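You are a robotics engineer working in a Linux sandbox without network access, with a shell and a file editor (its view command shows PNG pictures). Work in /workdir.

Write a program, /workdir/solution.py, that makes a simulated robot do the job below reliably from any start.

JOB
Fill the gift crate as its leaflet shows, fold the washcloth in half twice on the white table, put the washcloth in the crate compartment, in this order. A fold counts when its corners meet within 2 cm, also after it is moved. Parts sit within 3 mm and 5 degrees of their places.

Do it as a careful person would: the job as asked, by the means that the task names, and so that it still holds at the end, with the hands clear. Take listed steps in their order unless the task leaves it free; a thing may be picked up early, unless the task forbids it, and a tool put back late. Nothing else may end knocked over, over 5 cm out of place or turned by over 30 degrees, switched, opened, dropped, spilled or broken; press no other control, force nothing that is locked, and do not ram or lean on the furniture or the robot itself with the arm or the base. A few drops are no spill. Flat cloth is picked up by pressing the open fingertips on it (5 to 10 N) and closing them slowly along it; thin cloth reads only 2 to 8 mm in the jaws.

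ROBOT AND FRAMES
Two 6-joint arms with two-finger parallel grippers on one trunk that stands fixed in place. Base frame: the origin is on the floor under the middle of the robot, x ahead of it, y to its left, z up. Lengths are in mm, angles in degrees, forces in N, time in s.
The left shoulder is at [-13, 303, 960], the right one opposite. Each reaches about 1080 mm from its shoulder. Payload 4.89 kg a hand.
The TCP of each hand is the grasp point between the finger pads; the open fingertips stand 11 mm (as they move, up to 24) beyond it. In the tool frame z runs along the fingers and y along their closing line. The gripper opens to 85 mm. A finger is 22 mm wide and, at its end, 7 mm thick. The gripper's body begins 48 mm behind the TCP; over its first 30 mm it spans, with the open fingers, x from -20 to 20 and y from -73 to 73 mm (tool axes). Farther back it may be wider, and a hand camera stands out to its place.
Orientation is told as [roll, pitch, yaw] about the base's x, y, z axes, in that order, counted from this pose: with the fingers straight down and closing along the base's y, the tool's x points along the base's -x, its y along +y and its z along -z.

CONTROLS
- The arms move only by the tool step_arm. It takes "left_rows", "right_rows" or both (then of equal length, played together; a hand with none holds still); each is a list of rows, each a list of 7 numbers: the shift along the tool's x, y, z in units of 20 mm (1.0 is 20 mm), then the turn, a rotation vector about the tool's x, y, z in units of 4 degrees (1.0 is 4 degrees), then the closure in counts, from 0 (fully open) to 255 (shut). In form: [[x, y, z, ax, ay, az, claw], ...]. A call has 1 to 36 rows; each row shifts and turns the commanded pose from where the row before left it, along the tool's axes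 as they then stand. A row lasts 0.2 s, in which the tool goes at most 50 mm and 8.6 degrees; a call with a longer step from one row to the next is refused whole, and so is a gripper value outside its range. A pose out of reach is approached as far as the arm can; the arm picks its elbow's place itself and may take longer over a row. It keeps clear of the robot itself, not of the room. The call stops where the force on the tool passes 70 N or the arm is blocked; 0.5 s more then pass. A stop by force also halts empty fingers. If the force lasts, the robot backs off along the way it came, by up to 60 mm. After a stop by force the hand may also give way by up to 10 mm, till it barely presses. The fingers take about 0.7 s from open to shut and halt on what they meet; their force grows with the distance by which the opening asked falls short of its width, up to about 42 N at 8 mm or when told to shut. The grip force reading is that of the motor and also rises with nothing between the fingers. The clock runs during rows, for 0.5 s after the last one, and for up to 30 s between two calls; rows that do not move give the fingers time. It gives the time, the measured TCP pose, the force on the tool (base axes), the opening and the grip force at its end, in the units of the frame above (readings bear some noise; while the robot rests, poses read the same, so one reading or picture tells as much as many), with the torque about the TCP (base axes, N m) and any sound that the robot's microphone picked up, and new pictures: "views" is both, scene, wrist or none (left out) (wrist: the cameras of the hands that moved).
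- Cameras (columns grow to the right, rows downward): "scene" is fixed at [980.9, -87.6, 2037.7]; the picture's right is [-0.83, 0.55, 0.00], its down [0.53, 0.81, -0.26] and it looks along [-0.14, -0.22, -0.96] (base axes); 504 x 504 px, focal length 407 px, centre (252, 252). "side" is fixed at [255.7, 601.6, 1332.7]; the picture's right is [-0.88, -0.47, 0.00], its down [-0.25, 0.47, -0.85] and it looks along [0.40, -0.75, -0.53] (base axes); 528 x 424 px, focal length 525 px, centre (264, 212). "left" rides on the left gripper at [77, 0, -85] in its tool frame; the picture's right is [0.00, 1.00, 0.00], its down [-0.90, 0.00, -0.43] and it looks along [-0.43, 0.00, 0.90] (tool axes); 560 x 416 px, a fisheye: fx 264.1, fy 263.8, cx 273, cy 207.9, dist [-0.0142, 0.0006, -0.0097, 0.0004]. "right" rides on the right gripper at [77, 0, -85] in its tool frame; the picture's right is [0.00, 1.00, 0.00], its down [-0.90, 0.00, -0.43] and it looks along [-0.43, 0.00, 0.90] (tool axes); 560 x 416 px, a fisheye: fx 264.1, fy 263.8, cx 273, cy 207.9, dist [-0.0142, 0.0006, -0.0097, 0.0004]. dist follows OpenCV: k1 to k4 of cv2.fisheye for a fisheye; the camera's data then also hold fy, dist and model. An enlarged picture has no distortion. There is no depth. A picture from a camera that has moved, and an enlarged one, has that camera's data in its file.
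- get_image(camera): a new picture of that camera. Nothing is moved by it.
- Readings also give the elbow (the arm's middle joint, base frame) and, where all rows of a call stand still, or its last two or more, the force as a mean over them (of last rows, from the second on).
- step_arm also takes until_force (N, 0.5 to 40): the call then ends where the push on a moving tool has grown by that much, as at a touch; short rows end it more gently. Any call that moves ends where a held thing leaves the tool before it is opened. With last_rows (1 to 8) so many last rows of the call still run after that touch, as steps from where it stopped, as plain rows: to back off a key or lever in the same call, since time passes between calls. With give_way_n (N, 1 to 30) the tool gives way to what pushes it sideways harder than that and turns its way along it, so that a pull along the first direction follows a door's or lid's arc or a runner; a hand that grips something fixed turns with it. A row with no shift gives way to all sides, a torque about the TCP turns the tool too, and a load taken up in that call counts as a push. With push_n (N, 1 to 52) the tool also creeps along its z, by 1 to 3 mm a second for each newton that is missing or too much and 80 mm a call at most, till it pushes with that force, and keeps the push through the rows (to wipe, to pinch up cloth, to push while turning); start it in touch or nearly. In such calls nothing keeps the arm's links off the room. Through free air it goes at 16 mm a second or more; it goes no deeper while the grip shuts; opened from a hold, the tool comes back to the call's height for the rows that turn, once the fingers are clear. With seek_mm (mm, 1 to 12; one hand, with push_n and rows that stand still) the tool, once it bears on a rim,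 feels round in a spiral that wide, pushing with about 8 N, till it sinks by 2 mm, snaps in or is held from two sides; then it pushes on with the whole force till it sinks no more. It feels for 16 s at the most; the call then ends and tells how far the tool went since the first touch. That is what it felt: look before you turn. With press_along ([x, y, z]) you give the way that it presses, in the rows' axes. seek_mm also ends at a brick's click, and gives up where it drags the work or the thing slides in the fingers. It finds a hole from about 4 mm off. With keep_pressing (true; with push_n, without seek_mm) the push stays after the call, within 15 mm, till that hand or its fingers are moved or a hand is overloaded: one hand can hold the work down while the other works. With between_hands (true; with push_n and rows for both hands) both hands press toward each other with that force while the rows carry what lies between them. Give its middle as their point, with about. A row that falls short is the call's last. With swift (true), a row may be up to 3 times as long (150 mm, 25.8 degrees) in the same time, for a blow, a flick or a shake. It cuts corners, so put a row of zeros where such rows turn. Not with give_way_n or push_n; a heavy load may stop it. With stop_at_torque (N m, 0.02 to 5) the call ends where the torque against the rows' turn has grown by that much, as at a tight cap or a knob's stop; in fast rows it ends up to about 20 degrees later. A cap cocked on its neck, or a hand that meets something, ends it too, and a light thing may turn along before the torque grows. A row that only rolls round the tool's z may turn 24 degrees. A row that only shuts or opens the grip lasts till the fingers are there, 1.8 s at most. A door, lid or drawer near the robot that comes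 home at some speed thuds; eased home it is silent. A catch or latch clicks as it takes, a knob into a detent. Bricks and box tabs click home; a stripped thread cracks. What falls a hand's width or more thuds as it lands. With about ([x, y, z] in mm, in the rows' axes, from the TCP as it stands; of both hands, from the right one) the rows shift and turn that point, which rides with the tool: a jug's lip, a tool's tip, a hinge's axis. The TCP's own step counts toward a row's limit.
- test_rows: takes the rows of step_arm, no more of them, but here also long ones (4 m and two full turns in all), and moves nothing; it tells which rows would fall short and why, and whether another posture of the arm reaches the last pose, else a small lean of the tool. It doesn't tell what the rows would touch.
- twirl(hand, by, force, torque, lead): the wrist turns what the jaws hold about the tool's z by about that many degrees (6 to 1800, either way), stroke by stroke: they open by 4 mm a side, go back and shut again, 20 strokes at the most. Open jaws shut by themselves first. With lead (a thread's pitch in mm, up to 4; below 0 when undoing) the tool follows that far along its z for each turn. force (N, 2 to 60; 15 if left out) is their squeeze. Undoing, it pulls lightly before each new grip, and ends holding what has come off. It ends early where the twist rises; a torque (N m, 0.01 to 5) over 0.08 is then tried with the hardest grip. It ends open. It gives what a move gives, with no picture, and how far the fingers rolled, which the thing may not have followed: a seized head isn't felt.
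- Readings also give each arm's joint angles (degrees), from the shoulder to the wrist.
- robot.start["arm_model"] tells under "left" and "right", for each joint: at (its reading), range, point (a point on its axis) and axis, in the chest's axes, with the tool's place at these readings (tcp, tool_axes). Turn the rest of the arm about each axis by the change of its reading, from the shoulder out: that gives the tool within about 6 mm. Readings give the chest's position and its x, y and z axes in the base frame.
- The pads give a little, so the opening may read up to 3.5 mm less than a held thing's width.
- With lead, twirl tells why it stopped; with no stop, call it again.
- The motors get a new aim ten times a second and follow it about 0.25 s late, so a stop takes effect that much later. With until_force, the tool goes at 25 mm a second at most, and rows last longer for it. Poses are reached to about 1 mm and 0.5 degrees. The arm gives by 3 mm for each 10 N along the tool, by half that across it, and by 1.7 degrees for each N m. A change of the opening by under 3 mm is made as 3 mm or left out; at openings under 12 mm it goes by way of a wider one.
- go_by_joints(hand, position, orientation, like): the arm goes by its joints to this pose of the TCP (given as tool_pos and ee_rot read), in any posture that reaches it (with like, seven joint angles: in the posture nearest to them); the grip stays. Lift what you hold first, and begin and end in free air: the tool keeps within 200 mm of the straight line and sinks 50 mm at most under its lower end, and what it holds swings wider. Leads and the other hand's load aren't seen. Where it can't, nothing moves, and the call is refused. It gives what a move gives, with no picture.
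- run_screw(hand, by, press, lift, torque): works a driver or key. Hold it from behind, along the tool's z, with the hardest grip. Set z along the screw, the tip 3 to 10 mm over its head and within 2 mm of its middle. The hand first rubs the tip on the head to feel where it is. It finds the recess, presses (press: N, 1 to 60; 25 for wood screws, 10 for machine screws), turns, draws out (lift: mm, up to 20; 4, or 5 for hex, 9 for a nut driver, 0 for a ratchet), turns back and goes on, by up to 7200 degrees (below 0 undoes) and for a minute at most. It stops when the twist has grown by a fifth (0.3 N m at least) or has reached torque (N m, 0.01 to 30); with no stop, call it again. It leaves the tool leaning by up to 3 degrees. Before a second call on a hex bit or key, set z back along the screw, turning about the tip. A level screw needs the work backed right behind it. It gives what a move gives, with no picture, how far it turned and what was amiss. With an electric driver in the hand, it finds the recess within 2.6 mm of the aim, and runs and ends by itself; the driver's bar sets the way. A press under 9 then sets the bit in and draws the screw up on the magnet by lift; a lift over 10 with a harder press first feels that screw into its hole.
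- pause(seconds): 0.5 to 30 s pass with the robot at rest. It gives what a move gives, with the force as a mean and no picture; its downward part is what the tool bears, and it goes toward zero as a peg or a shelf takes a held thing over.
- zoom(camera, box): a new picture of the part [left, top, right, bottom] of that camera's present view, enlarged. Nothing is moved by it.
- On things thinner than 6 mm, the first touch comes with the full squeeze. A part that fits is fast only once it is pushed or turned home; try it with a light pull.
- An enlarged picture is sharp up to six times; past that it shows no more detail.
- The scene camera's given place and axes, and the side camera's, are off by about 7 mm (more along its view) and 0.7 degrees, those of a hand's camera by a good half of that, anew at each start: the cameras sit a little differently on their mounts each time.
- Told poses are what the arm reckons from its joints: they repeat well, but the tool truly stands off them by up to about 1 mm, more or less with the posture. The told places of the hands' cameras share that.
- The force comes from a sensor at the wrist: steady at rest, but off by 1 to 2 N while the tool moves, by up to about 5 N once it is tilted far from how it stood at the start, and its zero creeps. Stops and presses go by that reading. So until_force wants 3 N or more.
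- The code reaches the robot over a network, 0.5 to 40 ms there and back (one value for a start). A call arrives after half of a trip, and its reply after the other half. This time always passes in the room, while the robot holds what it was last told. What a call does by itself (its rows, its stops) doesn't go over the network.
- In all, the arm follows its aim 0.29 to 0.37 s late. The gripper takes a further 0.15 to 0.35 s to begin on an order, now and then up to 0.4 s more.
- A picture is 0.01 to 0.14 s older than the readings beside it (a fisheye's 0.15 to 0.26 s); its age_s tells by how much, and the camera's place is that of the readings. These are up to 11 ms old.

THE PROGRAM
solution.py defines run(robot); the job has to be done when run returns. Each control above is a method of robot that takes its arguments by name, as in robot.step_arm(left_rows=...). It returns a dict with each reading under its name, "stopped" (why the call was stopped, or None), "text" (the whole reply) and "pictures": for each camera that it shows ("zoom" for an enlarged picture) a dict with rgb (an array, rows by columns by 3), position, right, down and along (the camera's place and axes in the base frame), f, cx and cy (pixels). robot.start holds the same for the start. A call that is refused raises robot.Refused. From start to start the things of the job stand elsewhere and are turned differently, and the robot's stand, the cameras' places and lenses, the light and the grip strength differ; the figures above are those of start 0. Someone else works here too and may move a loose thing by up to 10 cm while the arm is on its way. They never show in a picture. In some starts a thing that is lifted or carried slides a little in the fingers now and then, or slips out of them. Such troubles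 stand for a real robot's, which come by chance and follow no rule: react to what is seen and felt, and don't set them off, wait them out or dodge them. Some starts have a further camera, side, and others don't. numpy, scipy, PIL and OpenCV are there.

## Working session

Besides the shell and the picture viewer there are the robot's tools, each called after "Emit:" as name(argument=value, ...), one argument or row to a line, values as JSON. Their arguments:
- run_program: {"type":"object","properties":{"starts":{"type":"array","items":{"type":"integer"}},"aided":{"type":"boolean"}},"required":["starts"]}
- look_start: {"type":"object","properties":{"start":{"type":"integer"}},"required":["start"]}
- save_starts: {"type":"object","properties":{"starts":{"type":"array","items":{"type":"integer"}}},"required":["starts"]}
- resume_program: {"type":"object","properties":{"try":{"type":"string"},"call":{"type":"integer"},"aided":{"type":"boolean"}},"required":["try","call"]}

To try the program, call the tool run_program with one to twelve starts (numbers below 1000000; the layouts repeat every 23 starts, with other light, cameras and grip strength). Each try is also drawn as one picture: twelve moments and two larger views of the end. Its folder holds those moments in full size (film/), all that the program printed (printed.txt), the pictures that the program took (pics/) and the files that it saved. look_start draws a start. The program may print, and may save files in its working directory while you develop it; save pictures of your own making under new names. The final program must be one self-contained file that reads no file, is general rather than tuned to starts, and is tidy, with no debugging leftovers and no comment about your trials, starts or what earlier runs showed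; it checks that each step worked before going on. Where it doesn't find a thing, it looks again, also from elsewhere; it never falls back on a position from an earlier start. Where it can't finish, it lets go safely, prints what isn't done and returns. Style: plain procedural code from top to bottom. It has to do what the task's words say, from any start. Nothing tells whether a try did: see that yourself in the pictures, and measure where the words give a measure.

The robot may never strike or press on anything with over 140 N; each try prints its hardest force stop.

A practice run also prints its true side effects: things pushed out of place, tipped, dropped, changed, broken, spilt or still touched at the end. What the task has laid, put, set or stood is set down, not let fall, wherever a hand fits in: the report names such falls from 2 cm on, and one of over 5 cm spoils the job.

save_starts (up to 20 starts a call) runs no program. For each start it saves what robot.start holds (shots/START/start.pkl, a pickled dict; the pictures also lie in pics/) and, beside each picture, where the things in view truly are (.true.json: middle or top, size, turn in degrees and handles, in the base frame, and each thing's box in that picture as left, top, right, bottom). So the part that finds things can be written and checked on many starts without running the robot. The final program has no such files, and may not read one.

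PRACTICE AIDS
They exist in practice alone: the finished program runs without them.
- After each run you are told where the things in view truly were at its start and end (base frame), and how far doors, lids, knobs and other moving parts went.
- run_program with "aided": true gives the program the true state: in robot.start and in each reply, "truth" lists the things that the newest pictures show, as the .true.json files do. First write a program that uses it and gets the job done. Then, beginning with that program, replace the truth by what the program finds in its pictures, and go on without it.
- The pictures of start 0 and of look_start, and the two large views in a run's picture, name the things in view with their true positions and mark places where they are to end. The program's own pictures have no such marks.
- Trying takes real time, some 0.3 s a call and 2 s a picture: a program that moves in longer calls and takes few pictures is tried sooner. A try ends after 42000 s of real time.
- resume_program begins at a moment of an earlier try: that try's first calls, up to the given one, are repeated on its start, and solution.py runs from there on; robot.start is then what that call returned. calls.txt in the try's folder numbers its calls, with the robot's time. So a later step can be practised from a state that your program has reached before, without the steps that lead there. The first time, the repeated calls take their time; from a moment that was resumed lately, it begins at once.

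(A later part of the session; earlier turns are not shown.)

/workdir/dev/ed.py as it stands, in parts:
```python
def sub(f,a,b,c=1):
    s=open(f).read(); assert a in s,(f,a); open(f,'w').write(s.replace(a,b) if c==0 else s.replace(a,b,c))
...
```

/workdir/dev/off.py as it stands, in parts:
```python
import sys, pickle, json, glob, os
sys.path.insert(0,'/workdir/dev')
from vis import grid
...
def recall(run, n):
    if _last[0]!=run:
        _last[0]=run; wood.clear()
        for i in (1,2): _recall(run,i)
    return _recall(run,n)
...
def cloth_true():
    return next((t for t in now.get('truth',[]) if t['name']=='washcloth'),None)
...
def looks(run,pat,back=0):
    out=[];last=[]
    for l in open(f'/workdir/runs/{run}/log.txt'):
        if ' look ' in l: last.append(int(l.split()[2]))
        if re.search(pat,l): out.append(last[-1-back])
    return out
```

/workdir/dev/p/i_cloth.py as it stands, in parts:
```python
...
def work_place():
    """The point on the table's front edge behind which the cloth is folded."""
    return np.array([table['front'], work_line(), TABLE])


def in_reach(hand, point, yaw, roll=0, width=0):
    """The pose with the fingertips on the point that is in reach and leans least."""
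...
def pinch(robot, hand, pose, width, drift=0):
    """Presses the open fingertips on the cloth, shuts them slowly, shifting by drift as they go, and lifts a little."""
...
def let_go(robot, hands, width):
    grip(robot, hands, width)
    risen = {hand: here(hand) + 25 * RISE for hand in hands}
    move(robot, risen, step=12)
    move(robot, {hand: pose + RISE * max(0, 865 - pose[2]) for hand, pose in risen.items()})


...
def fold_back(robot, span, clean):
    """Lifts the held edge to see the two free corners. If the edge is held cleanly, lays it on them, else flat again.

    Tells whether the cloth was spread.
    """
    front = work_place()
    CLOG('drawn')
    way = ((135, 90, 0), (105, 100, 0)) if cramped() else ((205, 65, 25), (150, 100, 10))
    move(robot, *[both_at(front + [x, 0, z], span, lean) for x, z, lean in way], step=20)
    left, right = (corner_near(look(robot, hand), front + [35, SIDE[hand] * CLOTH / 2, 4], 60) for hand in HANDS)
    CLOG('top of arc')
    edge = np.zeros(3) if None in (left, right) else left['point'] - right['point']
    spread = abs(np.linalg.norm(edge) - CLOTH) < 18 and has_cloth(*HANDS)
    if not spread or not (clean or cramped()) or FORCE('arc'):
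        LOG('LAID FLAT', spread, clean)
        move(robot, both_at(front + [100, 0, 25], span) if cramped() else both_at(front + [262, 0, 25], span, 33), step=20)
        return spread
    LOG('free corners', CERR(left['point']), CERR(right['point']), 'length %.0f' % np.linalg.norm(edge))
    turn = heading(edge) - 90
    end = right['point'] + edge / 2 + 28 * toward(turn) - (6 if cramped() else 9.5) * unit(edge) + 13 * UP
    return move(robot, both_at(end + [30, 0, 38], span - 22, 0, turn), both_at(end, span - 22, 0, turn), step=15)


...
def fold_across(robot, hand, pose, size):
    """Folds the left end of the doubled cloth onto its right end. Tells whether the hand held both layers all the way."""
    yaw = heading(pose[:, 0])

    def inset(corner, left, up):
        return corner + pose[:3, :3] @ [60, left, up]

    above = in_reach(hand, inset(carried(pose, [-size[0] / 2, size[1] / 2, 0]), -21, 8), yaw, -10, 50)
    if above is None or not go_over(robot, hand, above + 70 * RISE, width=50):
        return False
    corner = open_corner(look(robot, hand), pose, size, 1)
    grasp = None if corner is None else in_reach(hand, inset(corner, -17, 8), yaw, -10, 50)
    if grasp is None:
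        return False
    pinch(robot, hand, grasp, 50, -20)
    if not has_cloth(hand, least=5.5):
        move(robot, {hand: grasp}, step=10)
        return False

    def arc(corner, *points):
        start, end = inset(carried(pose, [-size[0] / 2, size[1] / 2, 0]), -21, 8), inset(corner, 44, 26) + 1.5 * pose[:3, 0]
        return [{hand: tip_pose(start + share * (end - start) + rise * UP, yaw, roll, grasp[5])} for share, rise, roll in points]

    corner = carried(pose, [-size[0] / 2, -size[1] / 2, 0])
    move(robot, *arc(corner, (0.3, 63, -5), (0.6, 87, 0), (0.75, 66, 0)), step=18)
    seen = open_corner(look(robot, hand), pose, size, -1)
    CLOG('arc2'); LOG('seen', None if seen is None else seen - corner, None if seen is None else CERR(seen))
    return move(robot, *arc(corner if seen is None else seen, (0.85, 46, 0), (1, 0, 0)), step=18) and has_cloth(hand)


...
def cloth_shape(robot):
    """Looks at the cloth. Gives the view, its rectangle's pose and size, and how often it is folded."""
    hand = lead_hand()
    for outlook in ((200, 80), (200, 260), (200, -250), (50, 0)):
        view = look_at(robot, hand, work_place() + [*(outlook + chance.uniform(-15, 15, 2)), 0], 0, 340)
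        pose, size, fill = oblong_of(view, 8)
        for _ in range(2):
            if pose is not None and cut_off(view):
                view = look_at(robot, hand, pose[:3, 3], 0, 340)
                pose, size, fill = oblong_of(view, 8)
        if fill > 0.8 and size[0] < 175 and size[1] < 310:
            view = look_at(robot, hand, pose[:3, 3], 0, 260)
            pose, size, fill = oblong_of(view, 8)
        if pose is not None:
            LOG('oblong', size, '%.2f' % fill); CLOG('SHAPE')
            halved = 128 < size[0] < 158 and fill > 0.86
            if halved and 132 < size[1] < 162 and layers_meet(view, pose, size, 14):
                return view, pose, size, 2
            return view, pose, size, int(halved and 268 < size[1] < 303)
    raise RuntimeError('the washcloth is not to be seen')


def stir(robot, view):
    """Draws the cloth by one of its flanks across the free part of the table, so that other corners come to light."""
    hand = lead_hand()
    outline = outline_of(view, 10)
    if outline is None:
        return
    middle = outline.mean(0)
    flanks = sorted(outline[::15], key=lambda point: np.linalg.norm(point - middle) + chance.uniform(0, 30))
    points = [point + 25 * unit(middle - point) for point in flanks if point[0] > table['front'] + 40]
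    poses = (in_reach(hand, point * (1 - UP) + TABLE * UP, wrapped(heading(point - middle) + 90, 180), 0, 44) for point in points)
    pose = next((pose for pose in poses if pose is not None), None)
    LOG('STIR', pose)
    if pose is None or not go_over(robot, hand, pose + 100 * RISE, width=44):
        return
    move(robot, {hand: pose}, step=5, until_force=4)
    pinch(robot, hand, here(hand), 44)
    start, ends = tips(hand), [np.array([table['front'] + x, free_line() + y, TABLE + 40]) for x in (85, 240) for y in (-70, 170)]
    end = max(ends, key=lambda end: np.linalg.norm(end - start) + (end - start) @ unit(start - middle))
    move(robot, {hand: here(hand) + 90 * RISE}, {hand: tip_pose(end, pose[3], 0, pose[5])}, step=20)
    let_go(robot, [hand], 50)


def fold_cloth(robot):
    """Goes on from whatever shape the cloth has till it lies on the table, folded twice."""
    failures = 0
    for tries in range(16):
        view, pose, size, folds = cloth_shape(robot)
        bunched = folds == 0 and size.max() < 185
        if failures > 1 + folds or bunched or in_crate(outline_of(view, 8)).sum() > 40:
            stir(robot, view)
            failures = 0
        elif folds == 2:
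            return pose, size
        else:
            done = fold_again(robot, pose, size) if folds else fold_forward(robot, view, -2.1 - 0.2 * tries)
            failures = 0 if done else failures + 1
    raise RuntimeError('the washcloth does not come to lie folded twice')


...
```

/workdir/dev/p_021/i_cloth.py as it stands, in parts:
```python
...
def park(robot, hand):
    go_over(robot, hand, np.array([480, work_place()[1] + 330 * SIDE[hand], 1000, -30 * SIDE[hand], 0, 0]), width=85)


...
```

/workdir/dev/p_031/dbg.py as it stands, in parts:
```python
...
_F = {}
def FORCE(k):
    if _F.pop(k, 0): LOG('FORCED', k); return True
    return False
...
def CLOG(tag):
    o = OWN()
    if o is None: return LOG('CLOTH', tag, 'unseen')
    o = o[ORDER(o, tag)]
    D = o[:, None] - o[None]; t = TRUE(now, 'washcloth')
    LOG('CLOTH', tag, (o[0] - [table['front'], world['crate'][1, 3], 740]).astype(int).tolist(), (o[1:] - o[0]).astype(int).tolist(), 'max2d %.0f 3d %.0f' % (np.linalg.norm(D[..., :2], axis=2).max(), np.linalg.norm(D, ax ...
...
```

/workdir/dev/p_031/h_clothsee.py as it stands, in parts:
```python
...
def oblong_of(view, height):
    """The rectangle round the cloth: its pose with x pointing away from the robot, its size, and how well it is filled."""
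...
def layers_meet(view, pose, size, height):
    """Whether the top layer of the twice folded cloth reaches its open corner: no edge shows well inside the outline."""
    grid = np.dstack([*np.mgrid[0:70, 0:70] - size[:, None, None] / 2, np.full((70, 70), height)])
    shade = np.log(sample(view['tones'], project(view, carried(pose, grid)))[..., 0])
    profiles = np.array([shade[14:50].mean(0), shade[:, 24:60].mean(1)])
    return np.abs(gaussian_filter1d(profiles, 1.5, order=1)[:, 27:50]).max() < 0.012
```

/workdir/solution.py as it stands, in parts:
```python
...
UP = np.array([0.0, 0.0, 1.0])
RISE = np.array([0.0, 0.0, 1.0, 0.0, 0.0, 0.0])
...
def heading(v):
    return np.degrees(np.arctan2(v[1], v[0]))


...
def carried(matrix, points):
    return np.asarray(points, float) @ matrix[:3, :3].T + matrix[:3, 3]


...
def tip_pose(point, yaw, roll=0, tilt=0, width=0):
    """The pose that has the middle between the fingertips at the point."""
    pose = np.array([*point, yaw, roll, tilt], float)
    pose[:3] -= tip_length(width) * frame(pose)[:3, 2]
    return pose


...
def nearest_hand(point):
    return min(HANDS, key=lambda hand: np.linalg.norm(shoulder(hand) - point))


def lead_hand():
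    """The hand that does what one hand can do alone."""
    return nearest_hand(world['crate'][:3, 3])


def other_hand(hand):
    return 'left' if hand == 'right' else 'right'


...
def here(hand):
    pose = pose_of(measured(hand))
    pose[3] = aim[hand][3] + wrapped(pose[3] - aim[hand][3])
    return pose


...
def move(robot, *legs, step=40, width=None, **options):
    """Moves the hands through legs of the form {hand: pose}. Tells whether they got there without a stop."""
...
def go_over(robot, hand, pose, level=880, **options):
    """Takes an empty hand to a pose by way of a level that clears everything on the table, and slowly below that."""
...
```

```bash
cd /workdir/dev/p; cat > /tmp/e.py <<'E'
import sys; sys.path.insert(0,'/workdir/dev')
from ed import *
f='i_cloth.py'
sub(f,"        move(robot, {hand: grasp}, step=10)\n        return False","        move(robot, {hand: grasp - [*9 * pose[:3, 1], 0, 0, 0]}, step=10)\n        return False")
sub('h_clothsee.py',"[:, 27:50]","[:, 23:50]")
sub(f,"""def stir(robot, view):""",'''def pinch_on_top(robot, hand, pose):
    """Feels for the top of the cloth over a pose on the table, and pinches it there. Tells whether the hand got there."""
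    if pose is None or not go_over(robot, hand, pose + 100 * RISE, width=44):
        return False
    move(robot, {hand: pose}, step=5, until_force=4)
    pinch(robot, hand, here(hand), 44)
    return True


def unfold(robot, pose, size):
    """Turns both folds back, the last one first, so that the two lowest corners lie open."""
    hand = nearest_hand(work_place())
    park(robot, other_hand(hand))
    x, y = size / 2
    for start, end in (([x - 30, 48 - y, 0], [x - 30, 3 * y - 38, 15]), ([30 - x, y, 0], [3 * x - 45, y, 15])):
        start, end = carried(pose, [start, end])
        grasp = in_reach(hand, start, heading(pose[:, 0]), 0, 44)
        if pinch_on_top(robot, hand, grasp):
            arc = [start + share * (end - start) + rise * UP for share, rise in ((0.25, 75), (0.6, 90), (1, 0))]
            move(robot, *[{hand: tip_pose(point, grasp[3], 0, 15)} for point in arc], step=18)
            let_go(robot, [hand], 44)
            CLOG('unfolded')
    park(robot, other_hand(lead_hand()))


def stir(robot, view):''')
sub(f,"""    if pose is None or not go_over(robot, hand, pose + 100 * RISE, width=44):
        return
    move(robot, {hand: pose}, step=5, until_force=4)
    pinch(robot, hand, here(hand), 44)
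    start, ends""","""    if not pinch_on_top(robot, hand, pose):
        return
    start, ends""")
sub(f,"""            if halved and 132 < size[1] < 162 and layers_meet(view, pose, size, 14):
                return view, pose, size, 2
            return view, pose, size, int(halved and 268 < size[1] < 303)
""","""            return view, pose, size, 2 if halved and 132 < size[1] < 175 else 1 if halved and 268 < size[1] < 303 else 0
""")
sub(f,"""        elif folds == 2:
            return pose, size
""","""        elif folds == 2:
            if size[1] < 162 and layers_meet(view, pose, size, 14) and not FORCE('arc2'):
                return pose, size
            unfold(robot, pose, size)
""")
E
python3 /tmp/e.py; cd ..; sed -i "s/src=src.replace(\" or FORCE('arc')\",\"\")/src=src.replace(\" and not FORCE('arc2')\",\"\").replace(\" or FORCE('arc')\",\"\")/" fin.py; cat > /tmp/v.py <<'E'
exec(open('/workdir/dev/off.py').read())
res=[]
for d in sorted(glob.glob('/workdir/runs/0[23][0-9]_start*')):
    run=d.split('/')[-1]
    if not os.path.exists(d+'/log.txt'): continue
    for tag in ('CLOTH SHAPE','CLOTH END'):
      for n in looks(run,tag+r'.*max2d \d\d? '):
        try: v=recall(run,n)
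        except Exception as e: continue
        t=cloth_true(); h=8 if 'SHAPE' in tag else 22
        pose,size,fill=oblong_of(v,h)
        if pose is None or size.max()>165 or t is None: continue
        o=np.array(t['own_corners']); sp=np.linalg.norm((o[:,None]-o[None])[...,:2],axis=2).max()
        res.append((round(sp),run,tag[6:9],bool(layers_meet(v,pose,size,h+6))))
print([r[:3] for r in sorted(res) if not r[3]])
E
python3 /tmp/v.py; cat > x14.py <<'E'
_cs, _count = cloth_shape, [0]
_F['arc2'] = 1
def cloth_shape(robot):
    _count[0] += 1
    if _count[0] > 11: raise RuntimeError('enough')
    return _cs(robot)
E
./mk.sh x14.py; sed -i "s/(6 if cramped() else 9.5)/((6 if cramped() else 9.5) + 5.5 * ('arc2' in _F))/" ../solution.py; grep -c "'arc2' in _F" ../solution.py; python3 -m py_compile ../solution.py
```

```text
[(26, '029_start65', 'END'), (26, '030_start100', 'SHA'), (27, '029_start65', 'SHA'), (28, '029_start65', 'SHA'), (30, '020_start122', 'END'), (34, '020_start126', 'SHA'), (50, '020_start126', 'END'), (71, '030_start105', 'SHA')]
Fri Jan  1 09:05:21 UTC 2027
1
```

```bash
cd /workdir/dev; ls; ls p; wc -l p/*; cat mk.sh; cat fin.py; diff <(cat p_031/*.py) <(cat p/*.py)
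```

```text
an1.py
an2.py
an3.py
an4.py
bench.py
bench2.py
cl.py
drops.py
e1.py
e2.py
e3.py
e4.py
e5.py
e6.py
ed.py
fin.py
final_021.py
final_031.py
lib0.py
lib1.py
mk.sh
mont.py
off.py
p
p_017
p_019
p_020
p_021
p_026
p_027
p_030
p_031
sh.sh
stat.py.txt
vis.py
x1.py
x10.py
x11.py
x12.py
x13.py
x14.py
x2.py
x3.py
x4.py
x5.py
x6.py
x7.py
x8.py
x9.py
a_head.py
b_geom.py
c_move.py
d_see.py
dbg.py
dbg2.py
e_fit.py
f_plan.py
g_parts.py
h_clothsee.py
i_cloth.py
j_run.py
   46 p/a_head.py
  117 p/b_geom.py
   75 p/c_move.py
  182 p/d_see.py
   49 p/dbg.py
   11 p/dbg2.py
  351 p/e_fit.py
  128 p/f_plan.py
  270 p/g_parts.py
  103 p/h_clothsee.py
  457 p/i_cloth.py
   29 p/j_run.py
 1818 total
#!/bin/bash
cd /workdir/dev; cat p/a_head.py p/dbg.py p/[b-y]_*.py p/dbg2.py $1 > ../solution.py; python3 -m py_compile ../solution.py; date
import re,glob,ast,builtins
src=''.join(open(f).read() for f in ['p/a_head.py']+sorted(glob.glob('p/[b-y]_*.py')))
src=src.replace(" and not FORCE('arc2')","").replace(" or FORCE('arc')","").replace(" or FORCE('end')","")
src='\n'.join(l for l in src.split('\n') if not re.match(r'\s*C?LOG\(',l))
src=re.sub(r'\n+(# -{20})',r'\n\n\n\1',src)
tree=ast.parse(src)
defined={n.name for n in ast.walk(tree) if isinstance(n,ast.FunctionDef)}|{n.id for n in ast.walk(tree) if isinstance(n,ast.Name) and isinstance(n.ctx,ast.Store)}|{n.arg for n in ast.walk(tree) if isinstance(n,ast.arg)}|{a.asname or a.name for n in ast.walk(tree) if isinstance(n,(ast.Import,ast.ImportFrom)) for a in n.names}|{n.name for n in ast.walk(tree) if isinstance(n,ast.ExceptHandler)}
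used={n.id for n in ast.walk(tree) if isinstance(n,ast.Name) and isinstance(n.ctx,ast.Load)}
print('undefined',used-defined-set(dir(builtins)),'unused',defined-used-{None})
open('../solution.py','w').write(src); print(len(src.split('\n')),'lines, longest',max(map(len,src.split('\n'))))
1332c1332
<     return np.abs(gaussian_filter1d(profiles, 1.5, order=1)[:, 27:50]).max() < 0.012
---
>     return np.abs(gaussian_filter1d(profiles, 1.5, order=1)[:, 23:50]).max() < 0.012
1567c1567
<         move(robot, {hand: grasp}, step=10)
---
>         move(robot, {hand: grasp - [*9 * pose[:3, 1], 0, 0, 0]}, step=10)
1608,1610c1608
<             if halved and 132 < size[1] < 162 and layers_meet(view, pose, size, 14):
<                 return view, pose, size, 2
<             return view, pose, size, int(halved and 268 < size[1] < 303)
---
>             return view, pose, size, 2 if halved and 132 < size[1] < 175 else 1 if halved and 268 < size[1] < 303 else 0
1613a1612,1636
> def pinch_on_top(robot, hand, pose):
>     """Feels for the top of the cloth over a pose on the table, and pinches it there. Tells whether the hand got there."""
>     if pose is None or not go_over(robot, hand, pose + 100 * RISE, width=44):
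>         return False
>     move(robot, {hand: pose}, step=5, until_force=4)
>     pinch(robot, hand, here(hand), 44)
>     return True
> 
> 
> def unfold(robot, pose, size):
>     """Turns both folds back, the last one first, so that the two lowest corners lie open."""
>     hand = nearest_hand(work_place())
>     park(robot, other_hand(hand))
>     x, y = size / 2
>     for start, end in (([x - 30, 48 - y, 0], [x - 30, 3 * y - 38, 15]), ([30 - x, y, 0], [3 * x - 45, y, 15])):
>         start, end = carried(pose, [start, end])
>         grasp = in_reach(hand, start, heading(pose[:, 0]), 0, 44)
>         if pinch_on_top(robot, hand, grasp):
>             arc = [start + share * (end - start) + rise * UP for share, rise in ((0.25, 75), (0.6, 90), (1, 0))]
>             move(robot, *[{hand: tip_pose(point, grasp[3], 0, 15)} for point in arc], step=18)
>             let_go(robot, [hand], 44)
>             CLOG('unfolded')
>     park(robot, other_hand(lead_hand()))
> 
> 
1626c1649
<     if pose is None or not go_over(robot, hand, pose + 100 * RISE, width=44):
---
>     if not pinch_on_top(robot, hand, pose):
1628,1629d1650
<     move(robot, {hand: pose}, step=5, until_force=4)
<     pinch(robot, hand, here(hand), 44)
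1646c1667,1669
<             return pose, size
---
>             if size[1] < 162 and layers_meet(view, pose, size, 14) and not FORCE('arc2'):
>                 return pose, size
>             unfold(robot, pose, size)
```

```bash
cd /workdir; diff solution.py dev/final_031.py | head -300; ls runs | tail -15
```

```text
47,95d46
< import os, re, time, pickle
< _LOG = open('log.txt', 'w')
< np.set_printoptions(suppress=True, precision=1, linewidth=250)
< def LOG(*a): print('%.1f' % now.get('clock', 0), *a, file=_LOG, flush=True)
< _F = {}
< def FORCE(k):
<     if _F.pop(k, 0): LOG('FORCED', k); return True
<     return False
< def START(): return int(re.findall(r'start(\d+)', os.getcwd())[0])
< def TRUE(r, name):
<     t = next((dict(t) for t in r.get('truth', []) if name in t['name']), None)
<     for k in ('centre', 'top', 'own_corners'):
<         if t and k in t: t[k] = carried(table['axes'], t[k]).round(1)
<     if t and 'yaw' in t: t['yaw'] = round(t['yaw'] + heading(table['axes'][:, 0]), 1)
<     return t
< _TN = {'dish': 'dish', 'soap': 'honey', 'jar': 'jar', 'tablet': 'tablet', 'vial': 'vial', 'crate': 'gift crate'}
< def TR(name, pose):
<     t = TRUE(now, _TN[name])
<     if t is None: return ''
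<     c = pose[:3, 3] + pose[:3, 2] * SIZE[name][2] / 2
<     return 'ERR %s %s tilt %s' % ((c - t['centre']).round(1), '' if name in DRUMS else round(wrapped(heading(pose[:, 0]) - t['yaw'], 180), 1), t.get('tilt'))
< 
< def NOISE(): return ' '.join('!!' + l[:110] for l in now.get('text', '').split('\n') if re.search('sound|reach|heard|thud|left the', l))
< def INHAND(name):
<     t = TRUE(now, _TN[name])
<     return '' if t is None else 'TRUE in tool %s tilt %s' % (carried(np.linalg.inv(measured('right')), t['centre']), t.get('tilt'))
< 
< def OWN():
<     t = TRUE(now, 'washcloth')
<     return None if t is None else np.array(t['own_corners'])
< def CERR(p):
<     o = OWN()
<     if o is None: return ''
<     i = np.linalg.norm((o - p)[:, :2], axis=1).argmin(); return 'c%d %s' % (i, (p - o[i]).round(1))
< _ORD = [0, 1, 2, 3]
< def ORDER(o, tag):
<     if tag == 'top of arc':
<         low = sorted(np.argsort(o[:, 2])[:2], key=lambda i: o[i, 1]); high = sorted(np.argsort(o[:, 2])[2:], key=lambda i: o[i, 1])
<         _ORD[:] = [low[0], high[0], high[1], low[1]]
<     return _ORD
< def CLOG(tag):
<     o = OWN()
<     if o is None: return LOG('CLOTH', tag, 'unseen')
<     o = o[ORDER(o, tag)]
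<     D = o[:, None] - o[None]; t = TRUE(now, 'washcloth')
<     LOG('CLOTH', tag, (o[0] - [table['front'], world['crate'][1, 3], 740]).astype(int).tolist(), (o[1:] - o[0]).astype(int).tolist(), 'max2d %.0f 3d %.0f' % (np.linalg.norm(D[..., :2], axis=2).max(), np.linalg.norm(D, axis=2).max()), 'open', t['lies_open'], 'top', t['top_z'] - 740)
< def TRC(pose):
<     t = TRUE(now, 'gift crate')
<     return '' if t is None else 'true %s %s' % (t.get('centre', t.get('top')), t.get('yaw'))
213a165
> 
278d229
<         LOG('move', [(h[0], aim[h].round(1).tolist(), (here(h) - aim[h]).round(1).tolist(), now[h + '_force'], now[h + '_moment'], now[h + '_grip_width']) for h in hands], (now['stopped'] or '')[:70], 'ASTRAY' * astray, NOISE())
287c238
<     LOG('grip', width, [(now[h + '_grip_width'], now[h + '_grip_force'], now[h + '_force']) for h in hands], NOISE())
---
> 
470a422
> 
637d588
<         LOG('crate', view['name'], pose[:2, 3], heading(pose[:, 0]), quality)
665d615
<     LOG('spot', name, view['name'], pose[:3, 3], round(heading(pose[:, 0]), 1), 'q %.2f' % quality)
678d627
<     LOG('front', table['front'] - world['crate'][0, 3], 'step %.2f' % steps.max())
821a771
> 
949a900
> 
1021d971
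<         LOG('track crate', pose[:2, 3], round(heading(pose[:, 0]), 2), 'q %.2f' % quality, TRC(pose))
1043d992
<         LOG('located', name, middle_of(name, pose), 'lean %.0f' % np.degrees(np.arccos(min(1, pose[2, 2]))), 'q %.2f' % quality, TR(name, pose))
1059d1007
<         LOG('calibrated', quality, mount[hand][:3, 3], world['crate'][:2, 3], heading(world['crate'][:, 0]))
1094d1041
<     LOG('DRAG', name, way, pose)
1119d1065
<     LOG('close', name, pose[:3, 3], round(heading(pose[:, 0]), 1), 'q %.2f' % quality, TR(name, pose))
1138d1083
<     LOG('lowered, above %.1f' % (here(hand)[2] - pose[2]))
1153d1097
<     LOG('FELT', turns, 'above %.1f' % (here(hand)[2] - pose[2]))
1194d1137
<         LOG('SEATED', name, off[:3, 3], round(turn, 1))
1206d1148
<         LOG('PLAN', name, plan and (pose_of(plan[0]), pose_of(plan[1]), *plan[2:]))
1219a1162
> 
1321c1264,1265
<     return np.abs(gaussian_filter1d(profiles, 1.5, order=1)[:, 23:50]).max() < 0.012
---
>     return np.abs(gaussian_filter1d(profiles, 1.5, order=1)[:, 27:50]).max() < 0.012
> 
1362d1305
<     LOG('pinched', hand, tips(hand) - [0, 0, 740], 'tilt', pose[5], 'yaw %.0f' % pose[3], now[hand + '_grip_width'], now['stopped'] or '')
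1382d1324
<         LOG('calibrated', hand, quality, mount[hand][:3, 3])
1413d1354
<         LOG('corner', hand, CERR(corner['point']), 'merit %.1f' % corner['merit'], 'moved %.0f' % np.linalg.norm(corner['point'] - expected))
1429d1369
<     CLOG('fetched')
1457d1396
<         CLOG('pulled')
1484d1422
<     LOG('span %.0f' % span, now['left_force'], now['right_force'])
1498d1435
<     CLOG('drawn')
1502d1438
<     CLOG('top of arc')
1505,1506c1441
<     if not spread or not (clean or cramped()) or FORCE('arc'):
<         LOG('LAID FLAT', spread, clean)
---
>     if not spread or not (clean or cramped()):
1509d1443
<     LOG('free corners', CERR(left['point']), CERR(right['point']), 'length %.0f' % np.linalg.norm(edge))
1511c1445
<     end = right['point'] + edge / 2 + 28 * toward(turn) - ((6 if cramped() else 9.5) + 5.5 * ('arc2' in _F)) * unit(edge) + 13 * UP
---
>     end = right['point'] + edge / 2 + 28 * toward(turn) - (6 if cramped() else 9.5) * unit(edge) + 13 * UP
1556c1490
<         move(robot, {hand: grasp - [*9 * pose[:3, 1], 0, 0, 0]}, step=10)
---
>         move(robot, {hand: grasp}, step=10)
1566d1499
<     CLOG('arc2'); LOG('seen', None if seen is None else seen - corner, None if seen is None else CERR(seen))
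1595d1527
<             LOG('oblong', size, '%.2f' % fill); CLOG('SHAPE')
1597c1529,1531
<             return view, pose, size, 2 if halved and 132 < size[1] < 175 else 1 if halved and 268 < size[1] < 303 else 0
---
>             if halved and 132 < size[1] < 162 and layers_meet(view, pose, size, 14):
>                 return view, pose, size, 2
>             return view, pose, size, int(halved and 268 < size[1] < 303)
1601,1625d1534
< def pinch_on_top(robot, hand, pose):
<     """Feels for the top of the cloth over a pose on the table, and pinches it there. Tells whether the hand got there."""
<     if pose is None or not go_over(robot, hand, pose + 100 * RISE, width=44):
<         return False
<     move(robot, {hand: pose}, step=5, until_force=4)
<     pinch(robot, hand, here(hand), 44)
<     return True
< 
< 
< def unfold(robot, pose, size):
<     """Turns both folds back, the last one first, so that the two lowest corners lie open."""
<     hand = nearest_hand(work_place())
<     park(robot, other_hand(hand))
<     x, y = size / 2
<     for start, end in (([x - 30, 48 - y, 0], [x - 30, 3 * y - 38, 15]), ([30 - x, y, 0], [3 * x - 45, y, 15])):
<         start, end = carried(pose, [start, end])
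<         grasp = in_reach(hand, start, heading(pose[:, 0]), 0, 44)
<         if pinch_on_top(robot, hand, grasp):
<             arc = [start + share * (end - start) + rise * UP for share, rise in ((0.25, 75), (0.6, 90), (1, 0))]
<             move(robot, *[{hand: tip_pose(point, grasp[3], 0, 15)} for point in arc], step=18)
<             let_go(robot, [hand], 44)
<             CLOG('unfolded')
<     park(robot, other_hand(lead_hand()))
< 
< 
1637,1638c1546
<     LOG('STIR', pose)
<     if not pinch_on_top(robot, hand, pose):
---
>     if pose is None or not go_over(robot, hand, pose + 100 * RISE, width=44):
1639a1548,1549
>     move(robot, {hand: pose}, step=5, until_force=4)
>     pinch(robot, hand, here(hand), 44)
1656,1658c1566
<             if size[1] < 162 and layers_meet(view, pose, size, 14) and not FORCE('arc2'):
<                 return pose, size
<             unfold(robot, pose, size)
---
>             return pose, size
1684d1591
<         LOG('overhang %.0f' % overhang, size); CLOG('PUSHED')
1729d1635
<     CLOG('clamped'); LOG('width', now[hand + '_grip_width'], now[hand + '_force'])
1736d1641
<     CLOG('laid')
1759d1663
<     CLOG('END'); LOG('oblong', size, '%.2f' % fill)
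1763d1666
<     LOG('extent', x.min().round(), x.max().round(), y.min().round(), y.max().round())
1779a1683
> 
1805d1708
<         LOG('FAILED', trouble)
1808,1824d1710
< _look = look
< _n = [0]
< def look(robot, name, *a, **k):
<     v = _look(robot, name, *a, **k)
<     _n[0] += 1
<     os.makedirs('v', exist_ok=True)
<     raw = {q: v[q] for q in v if q not in ('tones', 'hue', 'strength', 'red', 'tensor', 'rgb')}
<     raw['png'] = cv2.imencode('.png', v['rgb'])[1]
<     pickle.dump((raw, {q: now[q] for q in now if q != 'pictures'}, dict(world), dict(mount), dict(white), dict(table)), open('v/%03d.pkl' % _n[0], 'wb'))
<     LOG('look', _n[0], name)
<     return v
< _cs, _count = cloth_shape, [0]
< _F['arc2'] = 1
< def cloth_shape(robot):
<     _count[0] += 1
<     if _count[0] > 11: raise RuntimeError('enough')
<     return _cs(robot)
030_start97
030_start98
030_start99
031_start300
031_start301
031_start302
031_start303
031_start304
031_start305
031_start306
031_start307
031_start308
031_start309
031_start310
031_start311
```

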